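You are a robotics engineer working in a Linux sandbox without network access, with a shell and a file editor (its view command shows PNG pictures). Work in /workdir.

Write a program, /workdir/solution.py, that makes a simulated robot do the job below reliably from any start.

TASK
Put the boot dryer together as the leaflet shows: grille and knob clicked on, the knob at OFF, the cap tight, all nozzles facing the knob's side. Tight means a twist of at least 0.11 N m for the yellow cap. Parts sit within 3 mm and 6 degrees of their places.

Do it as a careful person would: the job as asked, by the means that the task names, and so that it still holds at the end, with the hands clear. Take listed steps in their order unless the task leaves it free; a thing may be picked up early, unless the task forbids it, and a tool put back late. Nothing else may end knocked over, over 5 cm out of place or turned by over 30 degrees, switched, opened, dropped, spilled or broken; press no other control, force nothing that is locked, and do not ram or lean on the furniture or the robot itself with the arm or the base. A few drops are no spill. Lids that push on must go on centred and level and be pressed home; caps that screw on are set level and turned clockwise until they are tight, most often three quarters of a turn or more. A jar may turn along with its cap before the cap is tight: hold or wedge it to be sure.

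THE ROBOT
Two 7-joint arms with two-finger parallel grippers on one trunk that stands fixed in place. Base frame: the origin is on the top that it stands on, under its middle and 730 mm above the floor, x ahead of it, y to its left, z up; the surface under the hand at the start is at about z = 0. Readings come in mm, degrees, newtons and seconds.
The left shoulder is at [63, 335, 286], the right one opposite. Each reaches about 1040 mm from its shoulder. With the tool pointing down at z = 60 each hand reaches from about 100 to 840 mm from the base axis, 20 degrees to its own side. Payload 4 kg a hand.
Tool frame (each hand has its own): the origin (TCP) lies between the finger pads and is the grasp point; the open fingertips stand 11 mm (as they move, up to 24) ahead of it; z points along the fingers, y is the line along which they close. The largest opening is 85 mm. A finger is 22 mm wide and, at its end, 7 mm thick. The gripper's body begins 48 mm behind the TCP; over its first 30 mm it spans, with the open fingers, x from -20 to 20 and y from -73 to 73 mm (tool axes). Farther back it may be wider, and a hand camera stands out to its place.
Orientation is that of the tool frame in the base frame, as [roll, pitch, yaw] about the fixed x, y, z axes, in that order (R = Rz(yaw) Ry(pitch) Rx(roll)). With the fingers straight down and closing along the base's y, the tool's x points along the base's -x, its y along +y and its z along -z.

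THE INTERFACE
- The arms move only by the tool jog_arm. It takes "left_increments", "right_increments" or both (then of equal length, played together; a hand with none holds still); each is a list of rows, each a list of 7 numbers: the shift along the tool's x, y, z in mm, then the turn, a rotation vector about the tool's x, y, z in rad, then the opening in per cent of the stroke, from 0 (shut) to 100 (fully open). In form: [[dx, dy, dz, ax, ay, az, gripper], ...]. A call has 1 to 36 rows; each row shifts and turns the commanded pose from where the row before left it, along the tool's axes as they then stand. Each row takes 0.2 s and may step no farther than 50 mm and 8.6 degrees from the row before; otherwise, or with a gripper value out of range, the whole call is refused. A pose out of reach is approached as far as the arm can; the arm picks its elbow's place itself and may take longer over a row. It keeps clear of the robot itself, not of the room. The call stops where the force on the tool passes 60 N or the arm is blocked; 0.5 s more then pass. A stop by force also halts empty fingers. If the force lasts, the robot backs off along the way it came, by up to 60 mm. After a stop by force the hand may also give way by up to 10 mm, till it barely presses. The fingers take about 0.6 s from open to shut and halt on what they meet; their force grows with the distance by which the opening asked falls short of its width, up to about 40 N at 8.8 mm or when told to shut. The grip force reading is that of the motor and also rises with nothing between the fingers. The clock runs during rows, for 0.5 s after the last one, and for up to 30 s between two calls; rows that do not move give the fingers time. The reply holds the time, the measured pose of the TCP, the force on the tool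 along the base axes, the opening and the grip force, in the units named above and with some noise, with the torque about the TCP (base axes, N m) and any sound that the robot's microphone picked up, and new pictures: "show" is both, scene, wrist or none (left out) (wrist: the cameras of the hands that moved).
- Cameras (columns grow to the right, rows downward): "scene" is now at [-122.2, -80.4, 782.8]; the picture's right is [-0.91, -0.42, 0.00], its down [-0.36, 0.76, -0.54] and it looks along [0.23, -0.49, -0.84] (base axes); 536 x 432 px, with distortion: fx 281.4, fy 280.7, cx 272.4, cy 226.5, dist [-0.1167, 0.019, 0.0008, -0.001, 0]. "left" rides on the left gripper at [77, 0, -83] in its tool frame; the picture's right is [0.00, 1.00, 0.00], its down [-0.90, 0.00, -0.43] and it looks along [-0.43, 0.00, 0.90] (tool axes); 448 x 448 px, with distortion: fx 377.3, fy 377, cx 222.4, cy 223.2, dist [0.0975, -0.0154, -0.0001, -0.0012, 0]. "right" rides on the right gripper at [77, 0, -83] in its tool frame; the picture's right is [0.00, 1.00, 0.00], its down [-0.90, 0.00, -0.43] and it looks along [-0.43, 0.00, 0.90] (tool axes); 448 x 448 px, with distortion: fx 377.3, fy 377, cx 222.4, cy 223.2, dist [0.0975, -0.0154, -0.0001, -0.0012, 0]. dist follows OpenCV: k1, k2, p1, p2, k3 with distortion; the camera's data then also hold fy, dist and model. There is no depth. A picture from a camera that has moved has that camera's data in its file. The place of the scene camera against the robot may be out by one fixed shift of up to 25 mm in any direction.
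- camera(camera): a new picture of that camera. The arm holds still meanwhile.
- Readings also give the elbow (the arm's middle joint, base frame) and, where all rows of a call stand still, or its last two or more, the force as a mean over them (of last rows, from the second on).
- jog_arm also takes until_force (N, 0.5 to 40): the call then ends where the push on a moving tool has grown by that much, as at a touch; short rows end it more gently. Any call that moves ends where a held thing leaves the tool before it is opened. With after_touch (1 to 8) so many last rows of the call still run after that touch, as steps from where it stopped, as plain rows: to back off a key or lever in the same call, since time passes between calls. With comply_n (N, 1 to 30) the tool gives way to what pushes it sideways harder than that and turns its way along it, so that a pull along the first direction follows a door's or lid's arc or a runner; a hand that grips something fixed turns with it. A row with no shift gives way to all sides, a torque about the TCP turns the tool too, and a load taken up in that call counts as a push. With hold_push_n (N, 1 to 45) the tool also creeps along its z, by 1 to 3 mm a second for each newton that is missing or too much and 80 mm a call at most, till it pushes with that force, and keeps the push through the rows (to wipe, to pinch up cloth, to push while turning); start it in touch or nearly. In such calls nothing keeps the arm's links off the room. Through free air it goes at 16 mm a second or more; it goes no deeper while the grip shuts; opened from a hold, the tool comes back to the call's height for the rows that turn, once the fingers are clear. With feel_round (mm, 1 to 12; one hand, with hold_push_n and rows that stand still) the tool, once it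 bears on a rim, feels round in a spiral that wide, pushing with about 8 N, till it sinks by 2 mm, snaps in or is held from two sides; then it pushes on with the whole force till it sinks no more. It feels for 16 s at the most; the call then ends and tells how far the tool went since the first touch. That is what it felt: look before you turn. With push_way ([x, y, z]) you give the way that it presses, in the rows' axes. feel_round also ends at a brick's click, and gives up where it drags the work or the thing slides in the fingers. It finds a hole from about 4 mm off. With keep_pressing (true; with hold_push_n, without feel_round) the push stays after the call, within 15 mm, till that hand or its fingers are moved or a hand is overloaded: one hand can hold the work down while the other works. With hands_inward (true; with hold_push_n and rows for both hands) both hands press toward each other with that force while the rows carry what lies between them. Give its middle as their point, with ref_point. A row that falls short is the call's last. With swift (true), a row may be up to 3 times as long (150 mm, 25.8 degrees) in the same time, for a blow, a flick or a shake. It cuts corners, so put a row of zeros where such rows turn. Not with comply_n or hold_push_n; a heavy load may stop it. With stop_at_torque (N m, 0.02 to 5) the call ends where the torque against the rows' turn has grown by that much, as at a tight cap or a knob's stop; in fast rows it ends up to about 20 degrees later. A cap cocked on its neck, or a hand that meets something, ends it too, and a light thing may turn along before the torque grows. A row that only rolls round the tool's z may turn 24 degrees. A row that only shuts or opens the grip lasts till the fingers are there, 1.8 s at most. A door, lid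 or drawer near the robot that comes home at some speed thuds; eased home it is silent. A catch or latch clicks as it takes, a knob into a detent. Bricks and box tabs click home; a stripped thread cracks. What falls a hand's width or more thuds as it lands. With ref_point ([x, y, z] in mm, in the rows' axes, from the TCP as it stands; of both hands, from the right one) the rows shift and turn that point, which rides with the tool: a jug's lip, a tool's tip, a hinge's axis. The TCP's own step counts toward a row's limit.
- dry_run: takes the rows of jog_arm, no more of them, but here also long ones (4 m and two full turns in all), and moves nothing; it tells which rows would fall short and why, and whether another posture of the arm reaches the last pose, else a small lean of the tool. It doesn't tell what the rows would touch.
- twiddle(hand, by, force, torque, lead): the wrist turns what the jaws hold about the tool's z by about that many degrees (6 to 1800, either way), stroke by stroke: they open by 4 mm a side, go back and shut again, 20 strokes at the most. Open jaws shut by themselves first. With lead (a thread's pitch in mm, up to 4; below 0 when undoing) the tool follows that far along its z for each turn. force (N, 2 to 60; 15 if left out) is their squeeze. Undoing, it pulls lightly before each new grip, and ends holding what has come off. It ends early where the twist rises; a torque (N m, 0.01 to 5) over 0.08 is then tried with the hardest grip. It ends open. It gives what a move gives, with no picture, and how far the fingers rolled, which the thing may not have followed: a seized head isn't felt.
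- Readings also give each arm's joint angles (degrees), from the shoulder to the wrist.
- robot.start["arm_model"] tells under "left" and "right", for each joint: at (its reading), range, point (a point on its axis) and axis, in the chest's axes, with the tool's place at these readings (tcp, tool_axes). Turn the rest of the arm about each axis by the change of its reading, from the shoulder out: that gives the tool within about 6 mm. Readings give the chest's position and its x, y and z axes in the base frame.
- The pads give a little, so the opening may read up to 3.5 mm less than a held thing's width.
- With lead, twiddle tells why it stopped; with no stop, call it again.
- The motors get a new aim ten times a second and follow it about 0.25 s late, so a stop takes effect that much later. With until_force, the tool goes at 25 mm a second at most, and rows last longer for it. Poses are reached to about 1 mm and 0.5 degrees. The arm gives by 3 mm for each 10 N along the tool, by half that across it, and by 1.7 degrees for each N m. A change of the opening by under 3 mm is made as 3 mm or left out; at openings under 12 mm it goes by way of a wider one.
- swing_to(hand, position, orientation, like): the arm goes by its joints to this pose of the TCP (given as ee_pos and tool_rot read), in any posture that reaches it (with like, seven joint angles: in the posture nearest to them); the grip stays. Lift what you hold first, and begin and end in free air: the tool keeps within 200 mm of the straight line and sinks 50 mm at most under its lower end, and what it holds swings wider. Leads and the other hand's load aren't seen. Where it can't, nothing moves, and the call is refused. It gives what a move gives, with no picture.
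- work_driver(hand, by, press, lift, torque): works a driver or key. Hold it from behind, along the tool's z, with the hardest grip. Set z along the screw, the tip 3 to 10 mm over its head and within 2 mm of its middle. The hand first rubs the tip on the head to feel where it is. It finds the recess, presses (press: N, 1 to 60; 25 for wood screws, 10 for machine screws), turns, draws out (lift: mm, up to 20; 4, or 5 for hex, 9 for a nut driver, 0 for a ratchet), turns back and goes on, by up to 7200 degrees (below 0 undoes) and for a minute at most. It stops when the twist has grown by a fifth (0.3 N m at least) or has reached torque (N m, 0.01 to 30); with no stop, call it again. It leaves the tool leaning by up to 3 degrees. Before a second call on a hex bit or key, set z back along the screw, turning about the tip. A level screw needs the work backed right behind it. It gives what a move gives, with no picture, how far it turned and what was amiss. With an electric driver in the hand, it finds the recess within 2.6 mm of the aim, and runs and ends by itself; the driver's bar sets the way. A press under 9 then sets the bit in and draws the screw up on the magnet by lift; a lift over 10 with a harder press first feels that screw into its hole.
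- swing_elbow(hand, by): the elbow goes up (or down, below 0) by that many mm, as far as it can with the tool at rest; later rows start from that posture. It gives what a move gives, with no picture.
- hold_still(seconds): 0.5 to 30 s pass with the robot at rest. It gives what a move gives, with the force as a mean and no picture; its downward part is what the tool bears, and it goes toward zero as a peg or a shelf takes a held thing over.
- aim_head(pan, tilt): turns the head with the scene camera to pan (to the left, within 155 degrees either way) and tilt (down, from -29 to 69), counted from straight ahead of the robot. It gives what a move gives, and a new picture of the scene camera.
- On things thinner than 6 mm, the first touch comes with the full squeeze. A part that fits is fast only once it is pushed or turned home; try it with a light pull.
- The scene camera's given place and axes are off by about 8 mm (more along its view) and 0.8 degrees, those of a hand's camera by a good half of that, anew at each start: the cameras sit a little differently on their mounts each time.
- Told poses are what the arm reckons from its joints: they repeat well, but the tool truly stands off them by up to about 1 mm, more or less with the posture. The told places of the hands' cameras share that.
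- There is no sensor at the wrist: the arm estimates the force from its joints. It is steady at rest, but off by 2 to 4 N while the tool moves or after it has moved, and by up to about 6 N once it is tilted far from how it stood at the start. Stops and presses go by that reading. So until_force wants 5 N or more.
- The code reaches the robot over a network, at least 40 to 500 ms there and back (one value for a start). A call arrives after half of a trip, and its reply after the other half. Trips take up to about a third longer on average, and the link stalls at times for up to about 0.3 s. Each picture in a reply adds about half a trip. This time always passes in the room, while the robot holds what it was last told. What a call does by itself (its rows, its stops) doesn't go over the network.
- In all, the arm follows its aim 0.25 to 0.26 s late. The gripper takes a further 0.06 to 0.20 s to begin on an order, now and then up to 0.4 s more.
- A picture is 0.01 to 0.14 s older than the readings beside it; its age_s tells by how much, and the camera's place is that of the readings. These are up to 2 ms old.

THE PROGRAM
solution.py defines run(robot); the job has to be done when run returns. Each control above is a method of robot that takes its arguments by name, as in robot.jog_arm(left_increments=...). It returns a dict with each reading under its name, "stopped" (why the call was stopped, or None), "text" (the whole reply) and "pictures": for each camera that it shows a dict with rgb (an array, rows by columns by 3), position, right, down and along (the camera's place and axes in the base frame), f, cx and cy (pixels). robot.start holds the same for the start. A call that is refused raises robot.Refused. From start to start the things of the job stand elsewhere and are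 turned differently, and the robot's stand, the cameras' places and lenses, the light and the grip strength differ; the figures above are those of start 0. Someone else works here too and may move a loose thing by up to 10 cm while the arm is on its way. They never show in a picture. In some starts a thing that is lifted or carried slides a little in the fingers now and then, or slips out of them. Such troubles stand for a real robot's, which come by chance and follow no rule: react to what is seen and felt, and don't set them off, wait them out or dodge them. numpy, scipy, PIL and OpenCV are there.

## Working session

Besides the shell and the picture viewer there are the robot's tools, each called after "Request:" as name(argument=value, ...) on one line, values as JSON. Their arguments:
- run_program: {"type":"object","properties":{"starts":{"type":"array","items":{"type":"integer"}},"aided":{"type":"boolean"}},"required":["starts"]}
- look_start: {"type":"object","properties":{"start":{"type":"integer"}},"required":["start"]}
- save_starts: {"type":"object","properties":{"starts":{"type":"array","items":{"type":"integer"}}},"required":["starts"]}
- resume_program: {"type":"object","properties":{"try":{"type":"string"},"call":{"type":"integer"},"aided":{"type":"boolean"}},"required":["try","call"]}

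Start 0 reads:
time: 0.0
left_ee_pos: [542.9, -22.6, 295.5]
left_tool_rot: [-180.0, 0.0, 179.9]
left_ft_force: [0.0, 0.0, 0.0]
left_wrist_torque: [0.0, 0.0, 0.0]
left_gripper_width: 85.2
left_grip_force: 0.0
left_joint angles: [29.0, 43.8, -19.2, 45.5, 13.2, 92.3, 137.5]
left_elbow: [316.1, 195.2, 590.9]
right_ee_pos: [64.5, -802.4, 292.0]
right_tool_rot: [-180.0, 0.0, 180.0]
right_ft_force: [0.0, 0.0, 0.0]
right_wrist_torque: [0.0, 0.0, 0.0]
right_gripper_width: 85.2
right_grip_force: 0.0
right_joint angles: [-78.9, 23.4, 16.4, 80.2, -6.6, 77.3, -84.6]
right_elbow: [87.1, -497.0, 671.1]
chest position: [0.3, 0.1, 286.0]
chest axes: [[1.0, -0.0004, 0.0], [0.0004, 1.0, 0.0], [0.0, 0.0, 1.0]]
head pan, tilt: [-64.9, 57.3]
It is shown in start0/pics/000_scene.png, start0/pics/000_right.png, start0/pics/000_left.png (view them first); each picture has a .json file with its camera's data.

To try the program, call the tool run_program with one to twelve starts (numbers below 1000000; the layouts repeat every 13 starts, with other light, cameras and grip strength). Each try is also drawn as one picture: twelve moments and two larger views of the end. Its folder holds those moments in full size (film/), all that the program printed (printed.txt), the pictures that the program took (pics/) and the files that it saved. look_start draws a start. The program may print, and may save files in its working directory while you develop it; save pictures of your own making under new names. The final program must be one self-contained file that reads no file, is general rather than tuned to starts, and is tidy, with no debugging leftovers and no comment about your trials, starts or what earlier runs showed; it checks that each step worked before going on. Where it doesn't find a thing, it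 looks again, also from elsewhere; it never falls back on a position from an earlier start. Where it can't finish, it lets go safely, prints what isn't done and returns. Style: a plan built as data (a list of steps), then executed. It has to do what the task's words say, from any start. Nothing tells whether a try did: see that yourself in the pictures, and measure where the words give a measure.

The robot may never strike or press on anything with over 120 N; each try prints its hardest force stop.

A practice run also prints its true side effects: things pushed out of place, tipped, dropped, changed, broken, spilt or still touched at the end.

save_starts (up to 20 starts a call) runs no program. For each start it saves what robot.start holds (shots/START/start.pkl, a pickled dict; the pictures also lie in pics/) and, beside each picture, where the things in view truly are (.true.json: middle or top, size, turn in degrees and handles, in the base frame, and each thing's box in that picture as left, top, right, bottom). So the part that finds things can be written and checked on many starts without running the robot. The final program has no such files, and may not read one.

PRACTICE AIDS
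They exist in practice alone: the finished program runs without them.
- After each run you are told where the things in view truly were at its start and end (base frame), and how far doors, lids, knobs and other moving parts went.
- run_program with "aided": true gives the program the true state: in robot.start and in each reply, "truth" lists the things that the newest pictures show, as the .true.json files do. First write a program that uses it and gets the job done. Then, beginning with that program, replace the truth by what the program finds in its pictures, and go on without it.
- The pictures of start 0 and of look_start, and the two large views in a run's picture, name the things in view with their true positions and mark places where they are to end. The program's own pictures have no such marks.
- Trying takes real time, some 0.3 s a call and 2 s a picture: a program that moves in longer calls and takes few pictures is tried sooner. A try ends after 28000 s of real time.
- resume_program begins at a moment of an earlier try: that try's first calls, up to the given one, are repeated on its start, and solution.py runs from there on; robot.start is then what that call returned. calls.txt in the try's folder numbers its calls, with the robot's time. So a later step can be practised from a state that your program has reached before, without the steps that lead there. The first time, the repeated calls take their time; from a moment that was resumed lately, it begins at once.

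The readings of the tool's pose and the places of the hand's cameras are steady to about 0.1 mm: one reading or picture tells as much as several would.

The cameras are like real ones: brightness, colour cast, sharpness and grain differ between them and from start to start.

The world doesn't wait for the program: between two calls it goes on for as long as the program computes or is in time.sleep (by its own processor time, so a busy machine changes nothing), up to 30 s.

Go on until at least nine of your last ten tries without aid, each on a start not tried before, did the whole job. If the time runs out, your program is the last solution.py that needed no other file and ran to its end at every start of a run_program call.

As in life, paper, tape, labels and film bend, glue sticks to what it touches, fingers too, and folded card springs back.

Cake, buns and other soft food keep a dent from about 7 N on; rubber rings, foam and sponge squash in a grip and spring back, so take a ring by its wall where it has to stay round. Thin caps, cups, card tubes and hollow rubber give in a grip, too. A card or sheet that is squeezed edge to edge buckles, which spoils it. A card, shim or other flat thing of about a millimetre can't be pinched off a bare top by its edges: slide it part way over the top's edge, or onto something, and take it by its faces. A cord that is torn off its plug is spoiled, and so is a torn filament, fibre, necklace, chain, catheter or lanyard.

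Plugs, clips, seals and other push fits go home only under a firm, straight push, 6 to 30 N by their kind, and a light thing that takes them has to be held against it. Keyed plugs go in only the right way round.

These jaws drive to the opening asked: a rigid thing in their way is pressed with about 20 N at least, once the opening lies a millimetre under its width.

```bash
cd /workdir; ls -laR . | head -50; cat start0/pics/*.json; nproc; python3 -V; python3 -c "import cv2, scipy, numpy; print(cv2.__version__, scipy.__version__, numpy.__version__)"
```

```text
.:
total 16
drwxr-xr-x  4 agent agent 4096 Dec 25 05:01 .
drwxr-xr-x 22 root  root  4096 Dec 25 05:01 ..
drwxr-xr-x  2 agent agent 4096 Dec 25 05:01 pics
drwxr-xr-x  3 agent agent 4096 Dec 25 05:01 start0

./pics:
total 8
drwxr-xr-x 2 agent agent 4096 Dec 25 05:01 .
drwxr-xr-x 4 agent agent 4096 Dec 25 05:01 ..

./start0:
total 12
drwxr-xr-x 3 agent agent 4096 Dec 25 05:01 .
drwxr-xr-x 4 agent agent 4096 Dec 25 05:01 ..
drwxr-xr-x 2 agent agent 4096 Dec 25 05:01 pics

./start0/pics:
total 856
drwxr-xr-x 2 agent agent   4096 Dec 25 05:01 .
drwxr-xr-x 3 agent agent   4096 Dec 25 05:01 ..
-rw-r--r-- 1 agent agent    271 Jan  1  1970 000_left.json
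-rw-r--r-- 1 agent agent 203016 Jan  1  1970 000_left.png
-rw-r--r-- 1 agent agent    274 Jan  1  1970 000_right.json
-rw-r--r-- 1 agent agent 299867 Jan  1  1970 000_right.png
-rw-r--r-- 1 agent agent    273 Jan  1  1970 000_scene.json
-rw-r--r-- 1 agent agent 347875 Jan  1  1970 000_scene.png
{"position": [466.8, -21.9, 379.2], "right": [0.0012, 1.0, 0.0021], "down": [0.9022, -0.002, 0.4313], "along": [0.4313, 0.0014, -0.9022], "f": 377.3, "cx": 222.4, "cy": 223.2, "fy": 377.0, "dist": [0.0975, -0.0154, -0.0001, -0.0012, 0], "model": "radial", "age_s": 0.091}{"position": [-12.8, -802.4, 374.2], "right": [-0.0005, 1.0, 0.0012], "down": [0.9023, -0.0001, 0.4311], "along": [0.4311, 0.0012, -0.9023], "f": 377.3, "cx": 222.4, "cy": 223.2, "fy": 377.0, "dist": [0.0975, -0.0154, -0.0001, -0.0012, 0], "model": "radial", "age_s": 0.096}{"position": [-122.2, -80.4, 782.8], "right": [-0.9055, -0.4244, 0.0], "down": [-0.357, 0.7617, -0.5407], "along": [0.2295, -0.4896, -0.8412], "f": 281.4, "cx": 272.4, "cy": 226.5, "fy": 280.7, "dist": [-0.1167, 0.019, 0.0008, -0.001, 0], "model": "radial", "age_s": 0.076}2
Python 3.13.15
4.12.0 1.16.1 2.3.5
```

View /workdir/start0/pics/000_scene.png

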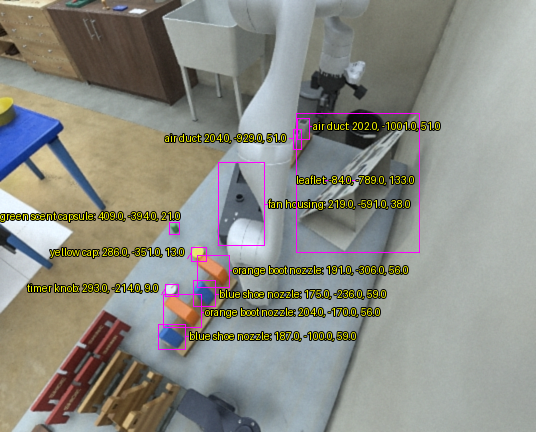

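View /workdir/start0/pics/000_right.png

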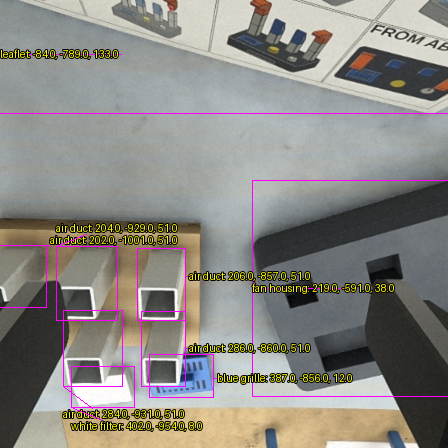

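View /workdir/start0/pics/000_left.png

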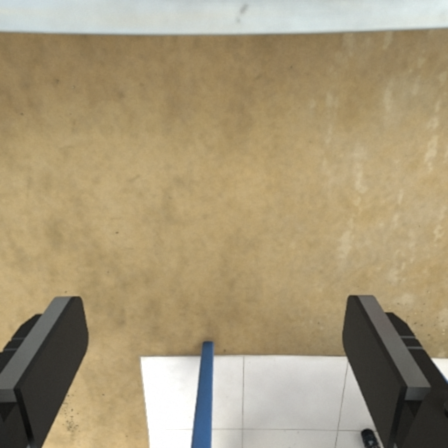

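Request:
save_starts(starts=[0,1,2,3,4,5,6,7,8,9,10,11,12])

```text
shots/0: start.pkl, pics/000_scene.true.json, pics/000_right.true.json, pics/000_left.true.json
shots/1: start.pkl, pics/000_scene.true.json, pics/000_right.true.json, pics/000_left.true.json
shots/2: start.pkl, pics/000_scene.true.json, pics/000_right.true.json, pics/000_left.true.json
shots/3: start.pkl, pics/000_scene.true.json, pics/000_right.true.json, pics/000_left.true.json
shots/4: start.pkl, pics/000_scene.true.json, pics/000_right.true.json, pics/000_left.true.json
shots/5: start.pkl, pics/000_scene.true.json, pics/000_right.true.json, pics/000_left.true.json
shots/6: start.pkl, pics/000_scene.true.json, pics/000_right.true.json, pics/000_left.true.json
shots/7: start.pkl, pics/000_scene.true.json, pics/000_right.true.json, pics/000_left.true.json
shots/8: start.pkl, pics/000_scene.true.json, pics/000_right.true.json, pics/000_left.true.json
shots/9: start.pkl, pics/000_scene.true.json, pics/000_right.true.json, pics/000_left.true.json
shots/10: start.pkl, pics/000_scene.true.json, pics/000_right.true.json, pics/000_left.true.json
shots/11: start.pkl, pics/000_scene.true.json, pics/000_right.true.json, pics/000_left.true.json
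shots/12: start.pkl, pics/000_scene.true.json, pics/000_right.true.json, pics/000_left.true.json
```

Request:
look_start(start=1)

```text
time: 0.0
left_ee_pos: [458.6, -30.6, 373.4]
left_tool_rot: [180.0, 0.0, 179.9]
left_ft_force: [0.0, 0.0, 0.0]
left_wrist_torque: [0.0, 0.0, 0.0]
left_gripper_width: 85.1
left_grip_force: 0.0
left_joint angles: [47.8, 32.5, 13.1, 50.2, -7.1, 98.0, 142.4]
left_elbow: [216.9, 164.9, 640.0]
right_ee_pos: [365.3, -517.5, 347.1]
right_tool_rot: [180.0, 0.0, -180.0]
right_ft_force: [0.0, 0.0, 0.0]
right_wrist_torque: [0.0, 0.0, 0.0]
right_gripper_width: 85.1
right_grip_force: 0.0
right_joint angles: [-3.1, 6.5, 32.8, 93.1, -3.6, 81.5, -143.8]
right_elbow: [110.0, -339.0, 704.0]
chest position: [0.0, 0.1, 285.7]
chest axes: [[1.0, -0.0004, 0.0], [0.0004, 1.0, 0.0], [0.0, 0.0, 1.0]]
head pan, tilt: [-39.6, 65.9]
pictures: runs/002_start1/pics/000_scene.png, runs/002_start1/pics/000_right.png, runs/002_start1/pics/000_left.png
```

```bash
cd /workdir; cat shots/0/pics/000_scene.true.json; echo; cat shots/0/pics/000_right.true.json; echo; python3 -c "
import pickle
d=pickle.load(open('shots/0/start.pkl','rb'))
for k,v in d.items():
    if k=='pictures':
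        for c,p in v.items(): print(c,{a:(b.shape if a=='rgb' else b) for a,b in p.items()})
    else: print(k,':',v)
"
```

```text
{"time_s": 0.0, "things": [{"name": "fan housing", "centre": [219.0, -591.0, 38.0], "size": [320.0, 170.0, 76.0], "yaw": 109.0, "tilt": 0, "foot_top_z": [0.0, 76.0], "box": [218, 162, 264, 245]}, {"name": "air duct", "centre": [202.0, -1001.0, 51.0], "size": [35.0, 35.0, 90.0], "yaw": 88.0, "tilt": 0, "foot_top_z": [6.0, 96.0], "box": [297, 118, 309, 139]}, {"name": "air duct", "centre": [284.0, -931.0, 51.0], "size": [35.0, 35.0, 90.0], "yaw": 88.0, "tilt": 0, "foot_top_z": [6.0, 96.0]}, {"name": "air duct", "centre": [204.0, -929.0, 51.0], "size": [35.0, 35.0, 90.0], "yaw": 88.0, "tilt": 0, "foot_top_z": [6.0, 96.0], "box": [293, 129, 301, 149]}, {"name": "air duct", "centre": [286.0, -860.0, 51.0], "size": [35.0, 35.0, 90.0], "yaw": 88.0, "tilt": 0, "foot_top_z": [6.0, 96.0]}, {"name": "air duct", "centre": [206.0, -857.0, 51.0], "size": [35.0, 35.0, 90.0], "yaw": 88.0, "tilt": 0, "foot_top_z": [6.0, 96.0]}, {"name": "orange boot nozzle", "centre": [191.0, -306.0, 56.0], "size": [34.0, 80.0, 100.0], "yaw": 85.0, "tilt": 0, "foot_top_z": [6.0, 106.0], "box": [197, 255, 229, 287]}, {"name": "blue shoe nozzle", "centre": [175.0, -236.0, 59.0], "size": [34.0, 34.0, 106.0], "yaw": 85.0, "tilt": 0, "foot_top_z": [6.0, 112.0], "box": [193, 280, 215, 306]}, {"name": "orange boot nozzle", "centre": [204.0, -170.0, 56.0], "size": [34.0, 80.0, 100.0], "yaw": 85.0, "tilt": 0, "foot_top_z": [6.0, 106.0], "box": [163, 294, 201, 327]}, {"name": "blue shoe nozzle", "centre": [187.0, -100.0, 59.0], "size": [34.0, 34.0, 106.0], "yaw": 85.0, "tilt": 0, "foot_top_z": [6.0, 112.0], "box": [158, 324, 185, 349]}, {"name": "white filter", "centre": [402.0, -954.0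, 8.0], "size": [69.0, 47.0, 15.0], "yaw": 96.0, "tilt": 0, "foot_top_z": [0.0, 15.0]}, {"name": "green scent capsule", "centre": [409.0, -394.0, 21.0], "size": [22.0, 22.0, 42.0], "yaw": 61.0, "tilt": 0, "foot_top_z": [0.0, 42.0], "box": [169, 222, 179, 234]}, {"name": "blue grille", "centre": [387.0, -856.0, 12.0], "size": [80.0, 58.0, 23.0], "yaw": 97.0, "tilt": 0, "foot_top_z": [0.0, 23.0]}, {"name": "yellow cap", "centre": [286.0, -351.0, 13.0], "size": [39.0, 39.0, 25.0], "yaw": 116.0, "tilt": 0, "foot_top_z": [0.0, 25.0], "box": [191, 247, 206, 261]}, {"name": "timer knob", "centre": [293.0, -214.0, 9.0], "size": [34.0, 34.0, 18.0], "yaw": 169.0, "tilt": 0, "foot_top_z": [0.0, 18.0], "box": [165, 284, 178, 296]}, {"name": "leaflet", "centre": [-84.0, -789.0, 133.0], "size": [420.0, 193.0, 265.0], "yaw": 76.0, "tilt": 0, "foot_top_z": [0.0, 265.0], "box": [296, 113, 419, 252]}]}
{"time_s": 0.0, "things": [{"name": "fan housing", "centre": [219.0, -591.0, 38.0], "size": [320.0, 170.0, 76.0], "yaw": 109.0, "tilt": 0, "foot_top_z": [0.0, 76.0], "box": [252, 180, 452, 396]}, {"name": "air duct", "centre": [202.0, -1001.0, 51.0], "size": [35.0, 35.0, 90.0], "yaw": 88.0, "tilt": 0, "foot_top_z": [6.0, 96.0], "box": [-6, 245, 46, 307]}, {"name": "air duct", "centre": [284.0, -931.0, 51.0], "size": [35.0, 35.0, 90.0], "yaw": 88.0, "tilt": 0, "foot_top_z": [6.0, 96.0], "box": [63, 310, 122, 386]}, {"name": "air duct", "centre": [204.0, -929.0, 51.0], "size": [35.0, 35.0, 90.0], "yaw": 88.0, "tilt": 0, "foot_top_z": [6.0, 96.0], "box": [56, 246, 117, 320]}, {"name": "air duct", "centre": [286.0, -860.0, 51.0], "size": [35.0, 35.0, 90.0], "yaw": 88.0, "tilt": 0, "foot_top_z": [6.0, 96.0], "box": [141, 311, 185, 386]}, {"name": "air duct", "centre": [206.0, -857.0, 51.0], "size":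 [35.0, 35.0, 90.0], "yaw": 88.0, "tilt": 0, "foot_top_z": [6.0, 96.0], "box": [137, 248, 185, 320]}, {"name": "orange boot nozzle", "centre": [191.0, -306.0, 56.0], "size": [34.0, 80.0, 100.0], "yaw": 85.0, "tilt": 0, "foot_top_z": [6.0, 106.0]}, {"name": "blue shoe nozzle", "centre": [175.0, -236.0, 59.0], "size": [34.0, 34.0, 106.0], "yaw": 85.0, "tilt": 0, "foot_top_z": [6.0, 112.0]}, {"name": "orange boot nozzle", "centre": [204.0, -170.0, 56.0], "size": [34.0, 80.0, 100.0], "yaw": 85.0, "tilt": 0, "foot_top_z": [6.0, 106.0]}, {"name": "blue shoe nozzle", "centre": [187.0, -100.0, 59.0], "size": [34.0, 34.0, 106.0], "yaw": 85.0, "tilt": 0, "foot_top_z": [6.0, 112.0]}, {"name": "white filter", "centre": [402.0, -954.0, 8.0], "size": [69.0, 47.0, 15.0], "yaw": 96.0, "tilt": 0, "foot_top_z": [0.0, 15.0], "box": [71, 366, 134, 407]}, {"name": "green scent capsule", "centre": [409.0, -394.0, 21.0], "size": [22.0, 22.0, 42.0], "yaw": 61.0, "tilt": 0, "foot_top_z": [0.0, 42.0]}, {"name": "blue grille", "centre": [387.0, -856.0, 12.0], "size": [80.0, 58.0, 23.0], "yaw": 97.0, "tilt": 0, "foot_top_z": [0.0, 23.0], "box": [149, 354, 213, 397]}, {"name": "yellow cap", "centre": [286.0, -351.0, 13.0], "size": [39.0, 39.0, 25.0], "yaw": 116.0, "tilt": 0, "foot_top_z": [0.0, 25.0]}, {"name": "timer knob", "centre": [293.0, -214.0, 9.0], "size": [34.0, 34.0, 18.0], "yaw": 169.0, "tilt": 0, "foot_top_z": [0.0, 18.0]}, {"name": "leaflet", "centre": [-84.0, -789.0, 133.0], "size": [420.0, 193.0, 265.0], "yaw": 76.0, "tilt": 0, "foot_top_z": [0.0, 265.0], "box": [-11, -10, 455, 113]}]}
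stopped : None
text : time: 0.0
left_ee_pos: [542.9, -22.6, 295.5]
left_tool_rot: [-180.0, 0.0, 179.9]
left_ft_force: [0.0, 0.0, 0.0]
left_wrist_torque: [0.0, 0.0, 0.0]
left_gripper_width: 85.2
left_grip_force: 0.0
left_joint angles: [29.0, 43.8, -19.2, 45.5, 13.2, 92.3, 137.5]
left_elbow: [316.1, 195.2, 590.9]
right_ee_pos: [64.5, -802.4, 292.0]
right_tool_rot: [-180.0, 0.0, 180.0]
right_ft_force: [0.0, 0.0, 0.0]
right_wrist_torque: [0.0, 0.0, 0.0]
right_gripper_width: 85.2
right_grip_force: 0.0
right_joint angles: [-78.9, 23.4, 16.4, 80.2, -6.6, 77.3, -84.6]
right_elbow: [87.1, -497.0, 671.1]
chest position: [0.3, 0.1, 286.0]
chest axes: [[1.0, -0.0004, 0.0], [0.0004, 1.0, 0.0], [0.0, 0.0, 1.0]]
head pan, tilt: [-64.9, 57.3]
time : 0.0
left_ee_pos : [542.9, -22.6, 295.5]
left_tool_rot : [-180.0, 0.0, 179.9]
left_ft_force : [0.0, 0.0, 0.0]
left_wrist_torque : [0.0, 0.0, 0.0]
left_gripper_width : 85.2
left_grip_force : 0.0
left_joint angles : [29.0, 43.8, -19.2, 45.5, 13.2, 92.3, 137.5]
left_elbow : [316.1, 195.2, 590.9]
right_ee_pos : [64.5, -802.4, 292.0]
right_tool_rot : [-180.0, 0.0, 180.0]
right_ft_force : [0.0, 0.0, 0.0]
right_wrist_torque : [0.0, 0.0, 0.0]
right_gripper_width : 85.2
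right_grip_force : 0.0
right_joint angles : [-78.9, 23.4, 16.4, 80.2, -6.6, 77.3, -84.6]
right_elbow : [87.1, -497.0, 671.1]
chest position : [0.3, 0.1, 286.0]
chest axes : [[1.0, -0.0004, 0.0], [0.0004, 1.0, 0.0], [0.0, 0.0, 1.0]]
head pan, tilt : [-64.9, 57.3]
scene {'position': array([-122.2,  -80.4,  782.8]), 'right': array([-0.9055, -0.4244,  0.    ]), 'down': array([-0.357 ,  0.7617, -0.5407]), 'along': array([ 0.2295, -0.4896, -0.8412]), 'f': 281.4, 'cx': 272.4, 'cy': 226.5, 'fy': 280.7, 'dist': array([-0.1167,  0.019 ,  0.0008, -0.001 ,  0.    ]), 'model': 'radial', 'age_s': 0.076, 'rgb': (432, 536, 3)}
right {'position': array([ -12.8, -802.4,  374.2]), 'right': array([-5.0e-04,  1.0e+00,  1.2e-03]), 'down': array([ 9.023e-01, -1.000e-04,  4.311e-01]), 'along': array([ 0.4311,  0.0012, -0.9023]), 'f': 377.3, 'cx': 222.4, 'cy': 223.2, 'fy': 377.0, 'dist': array([ 0.0975, -0.0154, -0.0001, -0.0012,  0.    ]), 'model': 'radial', 'age_s': 0.096, 'rgb': (448, 448, 3)}
left {'position': array([466.8, -21.9, 379.2]), 'right': array([0.0012, 1.    , 0.0021]), 'down': array([ 0.9022, -0.002 ,  0.4313]), 'along': array([ 0.4313,  0.0014, -0.9022]), 'f': 377.3, 'cx': 222.4, 'cy': 223.2, 'fy': 377.0, 'dist': array([ 0.0975, -0.0154, -0.0001, -0.0012,  0.    ]), 'model': 'radial', 'age_s': 0.091, 'rgb': (448, 448, 3)}
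arm_model : {'left': {'at': [28.99, 43.76, -19.17, 45.52, 13.16, 92.31, 137.53], 'range': [[-175.0, 175.0], [-126.0, 126.0], [-175.0, 175.0], [2.0, 145.0], [-175.0, 175.0], [-117.0, 117.0], [-175.0, 175.0]], 'point': [[60.0, 330.0, -128.3], [62.6, 334.7, 0.0], [193.0, 269.8, 152.0], [316.0, 194.7, 305.4], [465.2, 49.3, 315.1], [543.0, -22.4, 319.4], [542.9, -22.4, 151.9]], 'axis': [[0.0, 0.0, -1.0], [0.4847, 0.8747, 0.0], [0.605, -0.3352, 0.7223], [0.6653, 0.7112, -0.2271], [0.7361, -0.6757, 0.0399], [0.6763, 0.7367, 0.0004], [0.0, 0.0006, -1.0]], 'slides': [False, False, False, False, False, False, False], 'tcp': [542.9, -22.3, 9.9], 'tool_axes': [[-1.0, 0.0014, 0.0], [0.0014, 1.0, 0.0006], [0.0, 0.0006, -1.0]]}, 'right': {'at': [-78.86, 23.38, 16.35, 80.23, -6.57, 77.31, -84.6], 'range': [[-175.0, 175.0], [-126.0, 126.0], [-175.0, 175.0], [2.0, 145.0], [-175.0, 175.0], [-117.0, 117.0], [-175.0, 175.0]], 'point': [[60.0, -330.0, -128.3], [54.7, -331.0, 0.0], [64.6, -414.2, 193.1], [87.0, -496.5, 385.5], [74.3, -699.4, 339.1], [64.8, -802.3, 315.8], [64.9, -802.3, 148.4]], 'axis': [[0.0, 0.0, 1.0], [0.9812, 0.1932, 0.0], [-0.0767, 0.3893, -0.9179], [0.9914, -0.0681, -0.1117], [0.0915, 0.9713, 0.2195], [0.9956, -0.0938, -0.0001], [0.0001, 0.0002, 1.0]], 'slides': [False, False, False, False, False, False, False], 'tcp': [64.9, -802.4, 6.3], 'tool_axes': [[-1.0, -0.0004, 0.0001], [-0.0004, 1.0, -0.0002], [-0.0001, -0.0002, -1.0]]}}
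```

```bash
cd /workdir; mkdir -p tmp; python3 -c "
from PIL import Image
for name,rng in (('a',range(0,6)),('b',range(6,13))):
    W=Image.new('RGB',(536*3,432*3))
    for i,s in enumerate(rng):
        W.paste(Image.open(f'shots/{s}/pics/000_scene.png'),((i%3)*536,(i//3)*432))
    if name=='a': W=W.crop((0,0,536*3,864))
    W.save(f'tmp/scenes_{name}.png')
"
```

```text
(no output)
```

View /workdir/tmp/scenes_a.png

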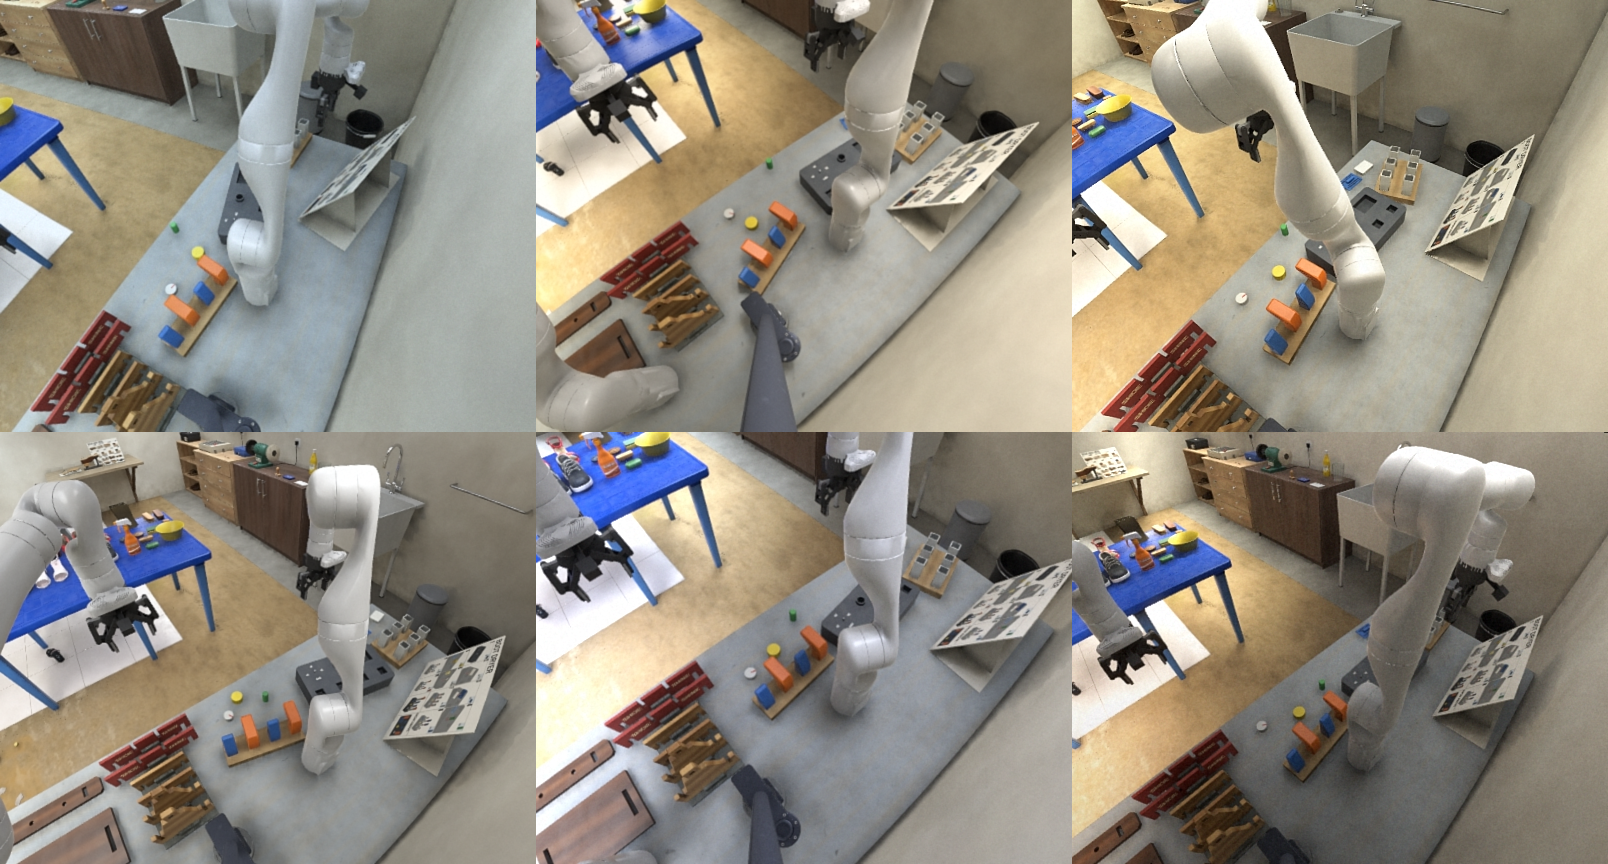

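View /workdir/tmp/scenes_b.png

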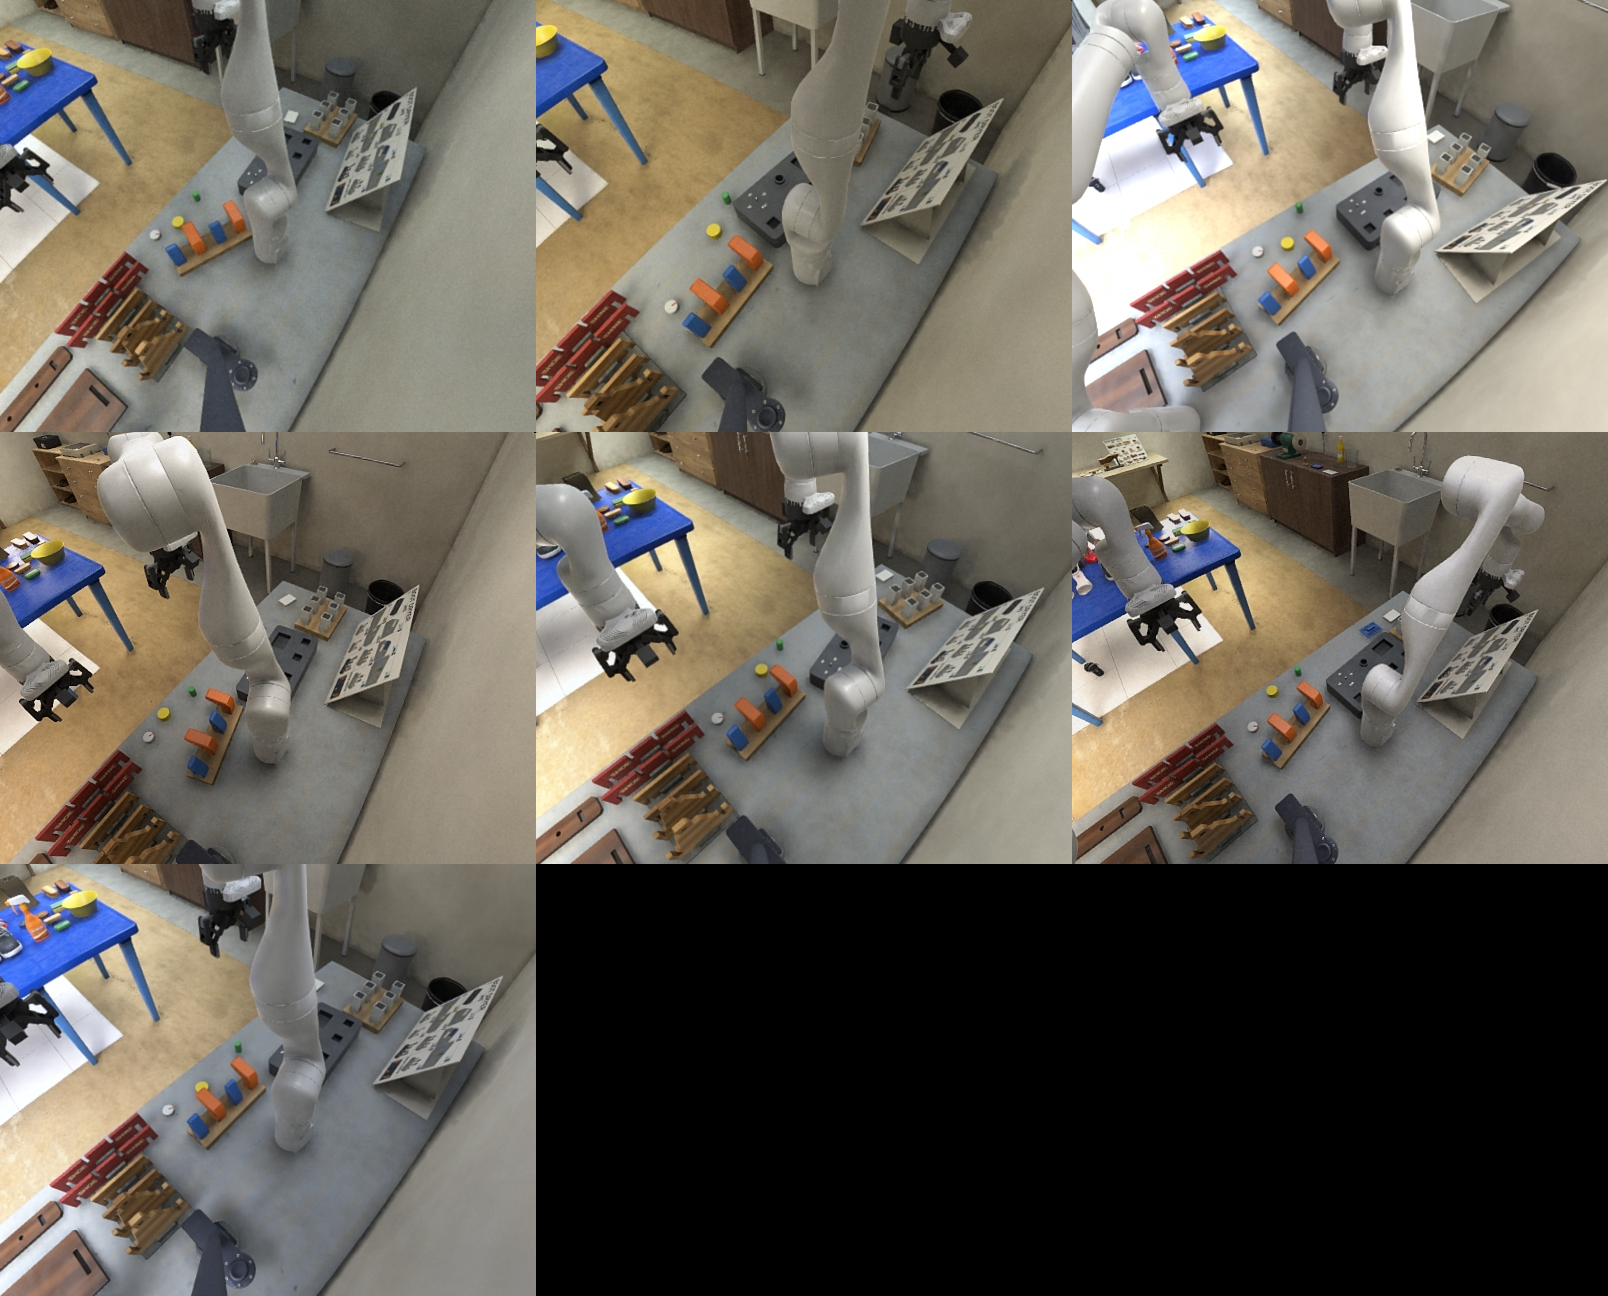

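```bash
cd /workdir; python3 -c "
import json,pickle
for s in range(13):
    d=pickle.load(open(f'shots/{s}/start.pkl','rb'))
    print('---',s,'L',d['left_ee_pos'],'R',d['right_ee_pos'],d['right_tool_rot'],d['right_joint angles'],d['head pan, tilt'],d['chest position'], d['pictures']['right']['f'],d['pictures']['right']['rgb'].shape, d['pictures']['scene']['position'])
    seen={}
    for c in ('scene','right','left'):
        for t in json.load(open(f'shots/{s}/pics/000_{c}.true.json'))['things']:
            seen[(t['name'],tuple(t['centre']))]=t
    print('; '.join(f\"{k[0].split()[-1][:4]}{k[0][0]} {[int(x) for x in t['centre'][:2]]} {t['yaw']:.0f}\" for k,t in seen.items()))
    print(set((k[0],tuple(t['size']),tuple(t['foot_top_z'])) for k,t in seen.items()) if s in (1,5) else '')
"
```

```text
--- 0 L [542.9, -22.6, 295.5] R [64.5, -802.4, 292.0] [-180.0, 0.0, 180.0] [-78.9, 23.4, 16.4, 80.2, -6.6, 77.3, -84.6] [-64.9, 57.3] [0.3, 0.1, 286.0] 377.3 (448, 448, 3) [-122.2  -80.4  782.8]
housf [219, -591] 109; ducta [202, -1001] 88; ducta [284, -931] 88; ducta [204, -929] 88; ducta [286, -860] 88; ducta [206, -857] 88; nozzo [191, -306] 85; nozzb [175, -236] 85; nozzo [204, -170] 85; nozzb [187, -100] 85; filtw [402, -954] 96; capsg [409, -394] 61; grilb [387, -856] 97; capy [286, -351] 116; knobt [293, -214] 169; leafl [-84, -789] 76

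--- 1 L [458.6, -30.6, 373.4] R [365.3, -517.5, 347.1] [180.0, 0.0, -180.0] [-3.1, 6.5, 32.8, 93.1, -3.6, 81.5, -143.8] [-39.6, 65.9] [0.0, 0.1, 285.7] 377.3 (448, 448, 3) [-102.9  -47.2  770.5]
housf [212, -505] 87; ducta [230, -875] 95; ducta [151, -882] 95; ducta [224, -803] 95; ducta [144, -810] 95; ducta [217, -731] 95; ducta [137, -738] 95; nozzo [208, -216] 109; nozzb [165, -159] 109; nozzo [164, -88] 109; nozzb [120, -31] 109; capsg [420, -315] 116; grilb [385, -686] 74; capy [275, -136] 80; knobt [353, -100] 129; boarr [390, 170] 90
{('timer knob', (34.0, 34.0, 18.0), (0.0, 18.0)), ('blue shoe nozzle', (34.0, 34.0, 106.0), (6.0, 112.0)), ('yellow cap', (39.0, 39.0, 25.0), (0.0, 25.0)), ('air duct', (35.0, 35.0, 90.0), (6.0, 96.0)), ('blue grille', (80.0, 58.0, 23.0), (0.0, 23.0)), ('red side board', (280.0, 9.0, 70.0), (8.0, 78.0)), ('fan housing', (320.0, 170.0, 76.0), (0.0, 76.0)), ('green scent capsule', (22.0, 22.0, 42.0), (0.0, 42.0)), ('orange boot nozzle', (34.0, 80.0, 100.0), (6.0, 106.0))}
--- 2 L [459.7, -11.5, 373.5] R [387.7, -450.4, 369.1] [180.0, 0.0, 180.0] [48.9, 18.2, 93.1, 91.6, -18.2, 89.5, -135.5] [-55.4, 51.5] [-0.0, -0.1, 285.6] 377.3 (448, 448, 3) [-104.6  -80.4  792.1]
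housf [213, -571] 86; ducta [285, -939] 107; ducta [209, -962] 107; ducta [264, -870] 107; ducta [188, -893] 107; ducta [244, -801] 107; ducta [167, -824] 107; nozzo [227, -356] 97; nozzb [195, -291] 97; nozzo [209, -221] 97; nozzb [178, -156] 97; filtw [377, -871] 84; capsg [422, -453] 102; grilb [378, -775] 84; capy [332, -325] 99; knobt [366, -200] 167

--- 3 L [457.4, -47.9, 373.6] R [433.0, -615.3, 271.0] [-180.0, 0.0, 180.0] [-27.8, 23.7, 14.7, 83.6, -6.1, 73.5, -137.0] [-35.6, 49.5] [0.1, -0.0, 285.9] 377.3 (448, 448, 3) [-78.3 -58.5 795.6]
housf [214, -599] 75; ducta [237, -994] 91; ducta [157, -994] 91; ducta [236, -922] 91; ducta [156, -922] 91; ducta [235, -850] 91; ducta [155, -850] 91; nozzo [190, -335] 74; nozzb [187, -263] 74; nozzo [228, -204] 74; nozzb [224, -132] 74; filtw [371, -988] 102; capsg [322, -326] 112; capy [382, -246] 96; knobt [340, -187] 116; boarr [390, 70] 90

--- 4 L [459.6, -14.5, 372.9] R [431.0, -611.2, 279.9] [180.0, -0.1, -179.9] [-26.2, 22.9, 16.5, 83.2, -6.6, 74.9, -136.6] [-40.4, 62.6] [-0.2, -0.0, 285.9] 377.3 (448, 448, 3) [-99.  -51.8 774.9]
housf [212, -582] 100; ducta [270, -961] 108; ducta [194, -985] 108; ducta [248, -892] 108; ducta [172, -916] 108; ducta [226, -824] 108; ducta [150, -848] 108; nozzo [230, -354] 95; nozzb [200, -288] 95; nozzo [217, -218] 95; nozzb [188, -153] 95; capsg [368, -389] 94; grilb [389, -795] 65; capy [309, -267] 60; knobt [295, -171] 161; boarr [390, 70] 90

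--- 5 L [543.7, -11.5, 280.2] R [61.5, -676.7, 360.1] [-180.0, -0.1, -180.0] [-84.4, 4.5, 6.0, 92.0, -0.4, 83.4, -89.6] [-47.1, 49.2] [-0.1, 0.0, 286.0] 377.3 (448, 448, 3) [-91.2 -73.9 796.2]
housf [194, -614] 92; ducta [188, -1005] 95; ducta [261, -926] 95; ducta [181, -933] 95; ducta [255, -854] 95; ducta [175, -861] 95; nozzo [212, -368] 96; nozzb [182, -303] 96; nozzo [197, -233] 96; nozzb [167, -168] 96; filtw [372, -938] 84; capsg [325, -415] 117; grilb [400, -748] 87; capy [301, -288] 94; knobt [351, -172] 147; boarr [390, 70] 90
{('timer knob', (34.0, 34.0, 18.0), (0.0, 18.0)), ('green scent capsule', (22.0, 22.0, 42.0), (0.0, 42.0)), ('blue shoe nozzle', (34.0, 34.0, 106.0), (6.0, 112.0)), ('yellow cap', (39.0, 39.0, 25.0), (0.0, 25.0)), ('air duct', (35.0, 35.0, 90.0), (6.0, 96.0)), ('blue grille', (80.0, 58.0, 23.0), (0.0, 23.0)), ('red side board', (280.0, 9.0, 70.0), (8.0, 78.0)), ('fan housing', (320.0, 170.0, 76.0), (0.0, 76.0)), ('white filter', (69.0, 47.0, 15.0), (0.0, 15.0)), ('orange boot nozzle', (34.0, 80.0, 100.0), (6.0, 106.0))}
--- 6 L [541.9, -39.3, 300.3] R [386.6, -586.4, 373.1] [180.0, 0.0, 179.9] [-17.4, 14.4, 28.5, 79.0, -6.8, 88.3, -134.8] [-56.7, 62.2] [0.3, -0.0, 285.9] 377.3 (448, 448, 3) [-115.7  -67.4  775.5]
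housf [196, -613] 95; ducta [186, -1009] 90; ducta [106, -1009] 90; ducta [185, -937] 90; ducta [105, -937] 90; ducta [185, -865] 90; ducta [105, -865] 90; nozzo [194, -341] 65; nozzb [202, -269] 65; nozzo [252, -218] 65; nozzb [260, -147] 65; filtw [306, -884] 103; capsg [373, -353] 66; grilb [402, -759] 91; capy [359, -244] 118; knobt [396, -168] 125

--- 7 L [457.2, -53.0, 363.2] R [62.3, -676.6, 359.9] [179.9, 0.0, -180.0] [-82.1, 4.5, 8.6, 92.1, -0.7, 83.5, -89.3] [-53.0, 61.1] [-0.1, -0.0, 285.8] 377.3 (448, 448, 3) [-110.3  -65.9  777. ]
housf [233, -481] 85; ducta [285, -844] 102; ducta [206, -861] 102; ducta [270, -774] 102; ducta [192, -790] 102; ducta [255, -703] 102; ducta [177, -720] 102; nozzo [199, -245] 93; nozzb [172, -178] 93; nozzo [192, -109] 93; nozzb [166, -42] 93; filtw [406, -878] 89; capsg [381, -350] 106; grilb [375, -747] 90; capy [336, -252] 123; knobt [274, -31] 163

--- 8 L [539.4, -64.3, 298.3] R [495.2, -525.3, 281.8] [179.9, 0.0, 180.0] [-0.9, 26.5, 37.1, 81.2, -16.1, 77.7, -141.5] [-36.4, 58.8] [0.1, 0.1, 285.9] 377.3 (448, 448, 3) [-90.5 -51.2 780.4]
housf [252, -486] 92; ducta [281, -881] 101; ducta [202, -897] 101; ducta [266, -811] 101; ducta [188, -827] 101; ducta [252, -740] 101; ducta [174, -756] 101; nozzo [243, -204] 102; nozzb [205, -143] 102; nozzo [213, -71] 102; nozzb [176, -10] 102; filtw [400, -874] 93; capsg [418, -243] 83; grilb [393, -713] 88; capy [329, -144] 77; knobt [361, -56] 142

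--- 9 L [451.8, -85.6, 264.3] R [428.7, -457.2, 365.1] [180.0, 0.0, 180.0] [26.3, 14.6, 60.3, 85.6, -12.7, 87.1, -146.3] [-57.4, 52.3] [0.1, -0.1, 285.8] 377.3 (448, 448, 3) [-108.1  -81.3  790.7]
housf [180, -581] 96; ducta [219, -983] 92; ducta [139, -985] 92; ducta [217, -911] 92; ducta [137, -913] 92; ducta [214, -839] 92; ducta [134, -841] 92; nozzo [254, -353] 106; nozzb [214, -294] 106; nozzo [217, -222] 106; nozzb [176, -163] 106; filtw [355, -931] 76; capsg [379, -345] 109; grilb [380, -712] 59; capy [402, -232] 106; knobt [387, -149] 161

--- 10 L [368.6, -73.5, 326.1] R [434.6, -554.5, 320.6] [-180.0, 0.0, 179.9] [-8.7, 18.7, 31.7, 83.6, -9.8, 80.4, -139.3] [-44.4, 53.9] [0.0, 0.1, 285.6] 377.3 (448, 448, 3) [-92.8 -65.8 788.1]
housf [208, -573] 104; ducta [241, -1000] 79; ducta [162, -986] 79; ducta [254, -930] 79; ducta [176, -915] 79; ducta [267, -859] 79; ducta [189, -844] 79; nozzo [279, -326] 97; nozzb [249, -261] 97; nozzo [264, -191] 97; nozzb [233, -126] 97; filtw [389, -988] 85; capsg [413, -427] 126; capy [381, -321] 72; knobt [345, -124] 144; boarr [390, 70] 90

--- 11 L [458.4, -34.1, 373.6] R [66.2, -804.1, 244.2] [180.0, 0.0, 180.0] [-84.1, 25.3, 8.0, 85.7, -3.7, 69.2, -87.3] [-43.0, 52.8] [-0.1, 0.2, 285.8] 377.3 (448, 448, 3) [-90.1 -65.3 789.9]
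housf [210, -481] 92; ducta [276, -858] 91; ducta [196, -859] 91; ducta [275, -786] 91; ducta [195, -787] 91; ducta [274, -714] 91; ducta [194, -715] 91; nozzo [278, -247] 103; nozzb [241, -186] 103; nozzo [248, -115] 103; nozzb [211, -53] 103; filtw [368, -771] 89; capsg [408, -289] 104; grilb [377, -645] 86; capy [406, -172] 114; knobt [340, -49] 140

--- 12 L [459.7, -2.8, 373.1] R [406.8, -477.4, 369.7] [180.0, 0.0, 180.0] [21.7, 11.2, 56.1, 86.9, -9.3, 86.8, -145.6] [-47.8, 58.9] [-0.1, -0.1, 285.7] 377.3 (448, 448, 3) [-102.   -63.8  780.3]
housf [193, -609] 97; ducta [208, -991] 93; ducta [128, -996] 93; ducta [204, -919] 93; ducta [124, -924] 93; ducta [200, -848] 93; ducta [120, -852] 93; nozzo [274, -363] 93; nozzb [247, -296] 93; nozzo [267, -227] 93; nozzb [241, -160] 93; filtw [398, -865] 93; capsg [388, -441] 105; grilb [387, -755] 96; capy [356, -258] 123; knobt [375, -140] 156
```

```bash
mkdir -p /workdir/dev; cd /workdir; cat > dev/base.py <<'EOF'
import numpy as np, cv2, pickle, json, time
from scipy.spatial.transform import Rotation as Rot

def rpy(r): return Rot.from_euler('xyz', r, degrees=True).as_matrix()
def rv(v): return Rot.from_rotvec(v).as_matrix()
def Rz(a): return rv([0,0,np.radians(a)])
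DOWN = np.diag([1.,-1.,-1.])
def down(yaw): return Rz(yaw) @ DOWN      # tool x along yaw
def look_pose(cam_pos, target, up=(0,0,1)):
    """tool pose that puts the hand camera at cam_pos looking at target; picture's up along `up`"""
    a=np.array(target,float)-cam_pos; a/=np.linalg.norm(a)
    d=-np.array(up,float); d-=a*(a@d); d/=np.linalg.norm(d)
    r=np.cross(d,a)
    C=np.c_[r,d,a]
    s,c=0.431,0.9023
    Ct=np.c_[[0,1,0],[-c,0,-s],[-s,0,c]]
    R=C@Ct.T
    u,_,v=np.linalg.svd(R); R=u@v
    return np.array(cam_pos)-R@np.array([77,0,-83.]),R

class Dev:
    def __init__(s, robot):
        s.r=robot; s.last=robot.start; s.n=0; s.log=[]
        s.grip={h:100. for h in('left','right')}
    def pose(s,h='right'):
        return np.array(s.last[h+'_ee_pos'],float), rpy(s.last[h+'_tool_rot'])
    def rows(s,p0,R0,p1,R1,g,step=45,ang=8):
        w=Rot.from_matrix(R0.T@R1).as_rotvec()
        n=int(max(1,np.ceil(np.linalg.norm(p1-p0)/step),np.ceil(np.degrees(np.linalg.norm(w))/ang)))
        out=[];R=R0
        for i in range(n):
            out.append([*map(float,R.T@(p1-p0)/n),*map(float,w/n),float(g)]); R=R@rv(w/n)
        return out
    def move(s,p,R=None,h='right',g=None,step=45,ang=8,**kw):
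        p0,R0=s.pose(h)
        if R is None:R=R0
        if g is not None:s.grip[h]=g
        rows=s.rows(p0,R0,np.array(p,float),R,s.grip[h],step,ang)
        for i in range(0,len(rows),36):
            s.last=s.r.jog_arm(**{h+'_increments':rows[i:i+36]},**kw)
            if s.last['stopped']: print('STOP',s.last['stopped']);break
        p1,R1=s.pose(h)
        print('move',h,np.round(p,1),'err',np.round(p1-p,1),round(np.degrees(np.linalg.norm(Rot.from_matrix(R.T@R1).as_rotvec())),1),s.last[h+'_joint angles'])
        return s.last
    def swing(s,p,R,h='right',like=None):
        kw={} if like is None else dict(like=[float(x) for x in like])
        s.last=s.r.swing_to(hand=h,position=[float(x) for x in p],orientation=[float(x) for x in Rot.from_matrix(R).as_euler('xyz',degrees=True)],**kw)
        print('swing',s.last[h+'_ee_pos'],s.last[h+'_joint angles'],s.last['stopped'])
    def snap(s,name,cam='right'):
        r=s.r.camera(camera=cam)
        pic=r['pictures'][cam]
        pickle.dump(dict(pic=pic,truth=r.get('truth'),reading={k:v for k,v in s.last.items() if k not in('pictures',)}),open(name+'.pkl','wb'))
        cv2.imwrite(name+'.png',pic['rgb'][...,::-1])
        return pic
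EOF
cat > dev/e1.py <<'EOF'
def run(robot):
    d=Dev(robot)
    T={t['name']:t for t in robot.start['truth']['things']} if isinstance(robot.start['truth'],dict) else {t['name']:t for t in robot.start['truth']}
    print(robot.start['truth'])
    L=T['leaflet']; c=np.array(L['centre']); u=Rz(L['yaw'])@[1,0,0]; n=Rz(L['yaw']-90)@[1,0,0]
    nn=n*0.82+np.array([0,0,.57])
    p,R=look_pose(c+nn*450,c)
    print(p,R)
    d.move([300,-700,380])
    d.swing(p,R)
    d.snap('leaf_all')
    up=np.cross(nn,u)
    k=0
    for b in(70,-70):
      for a in(-130,0,130):
        t=c+u*a+up*b
        p,R=look_pose(t+nn*230,t)
        d.move(p,R); d.snap('leaf_%d'%k);k+=1
EOF
cat dev/base.py dev/e1.py > solution.py
```

```text
(no output)
```

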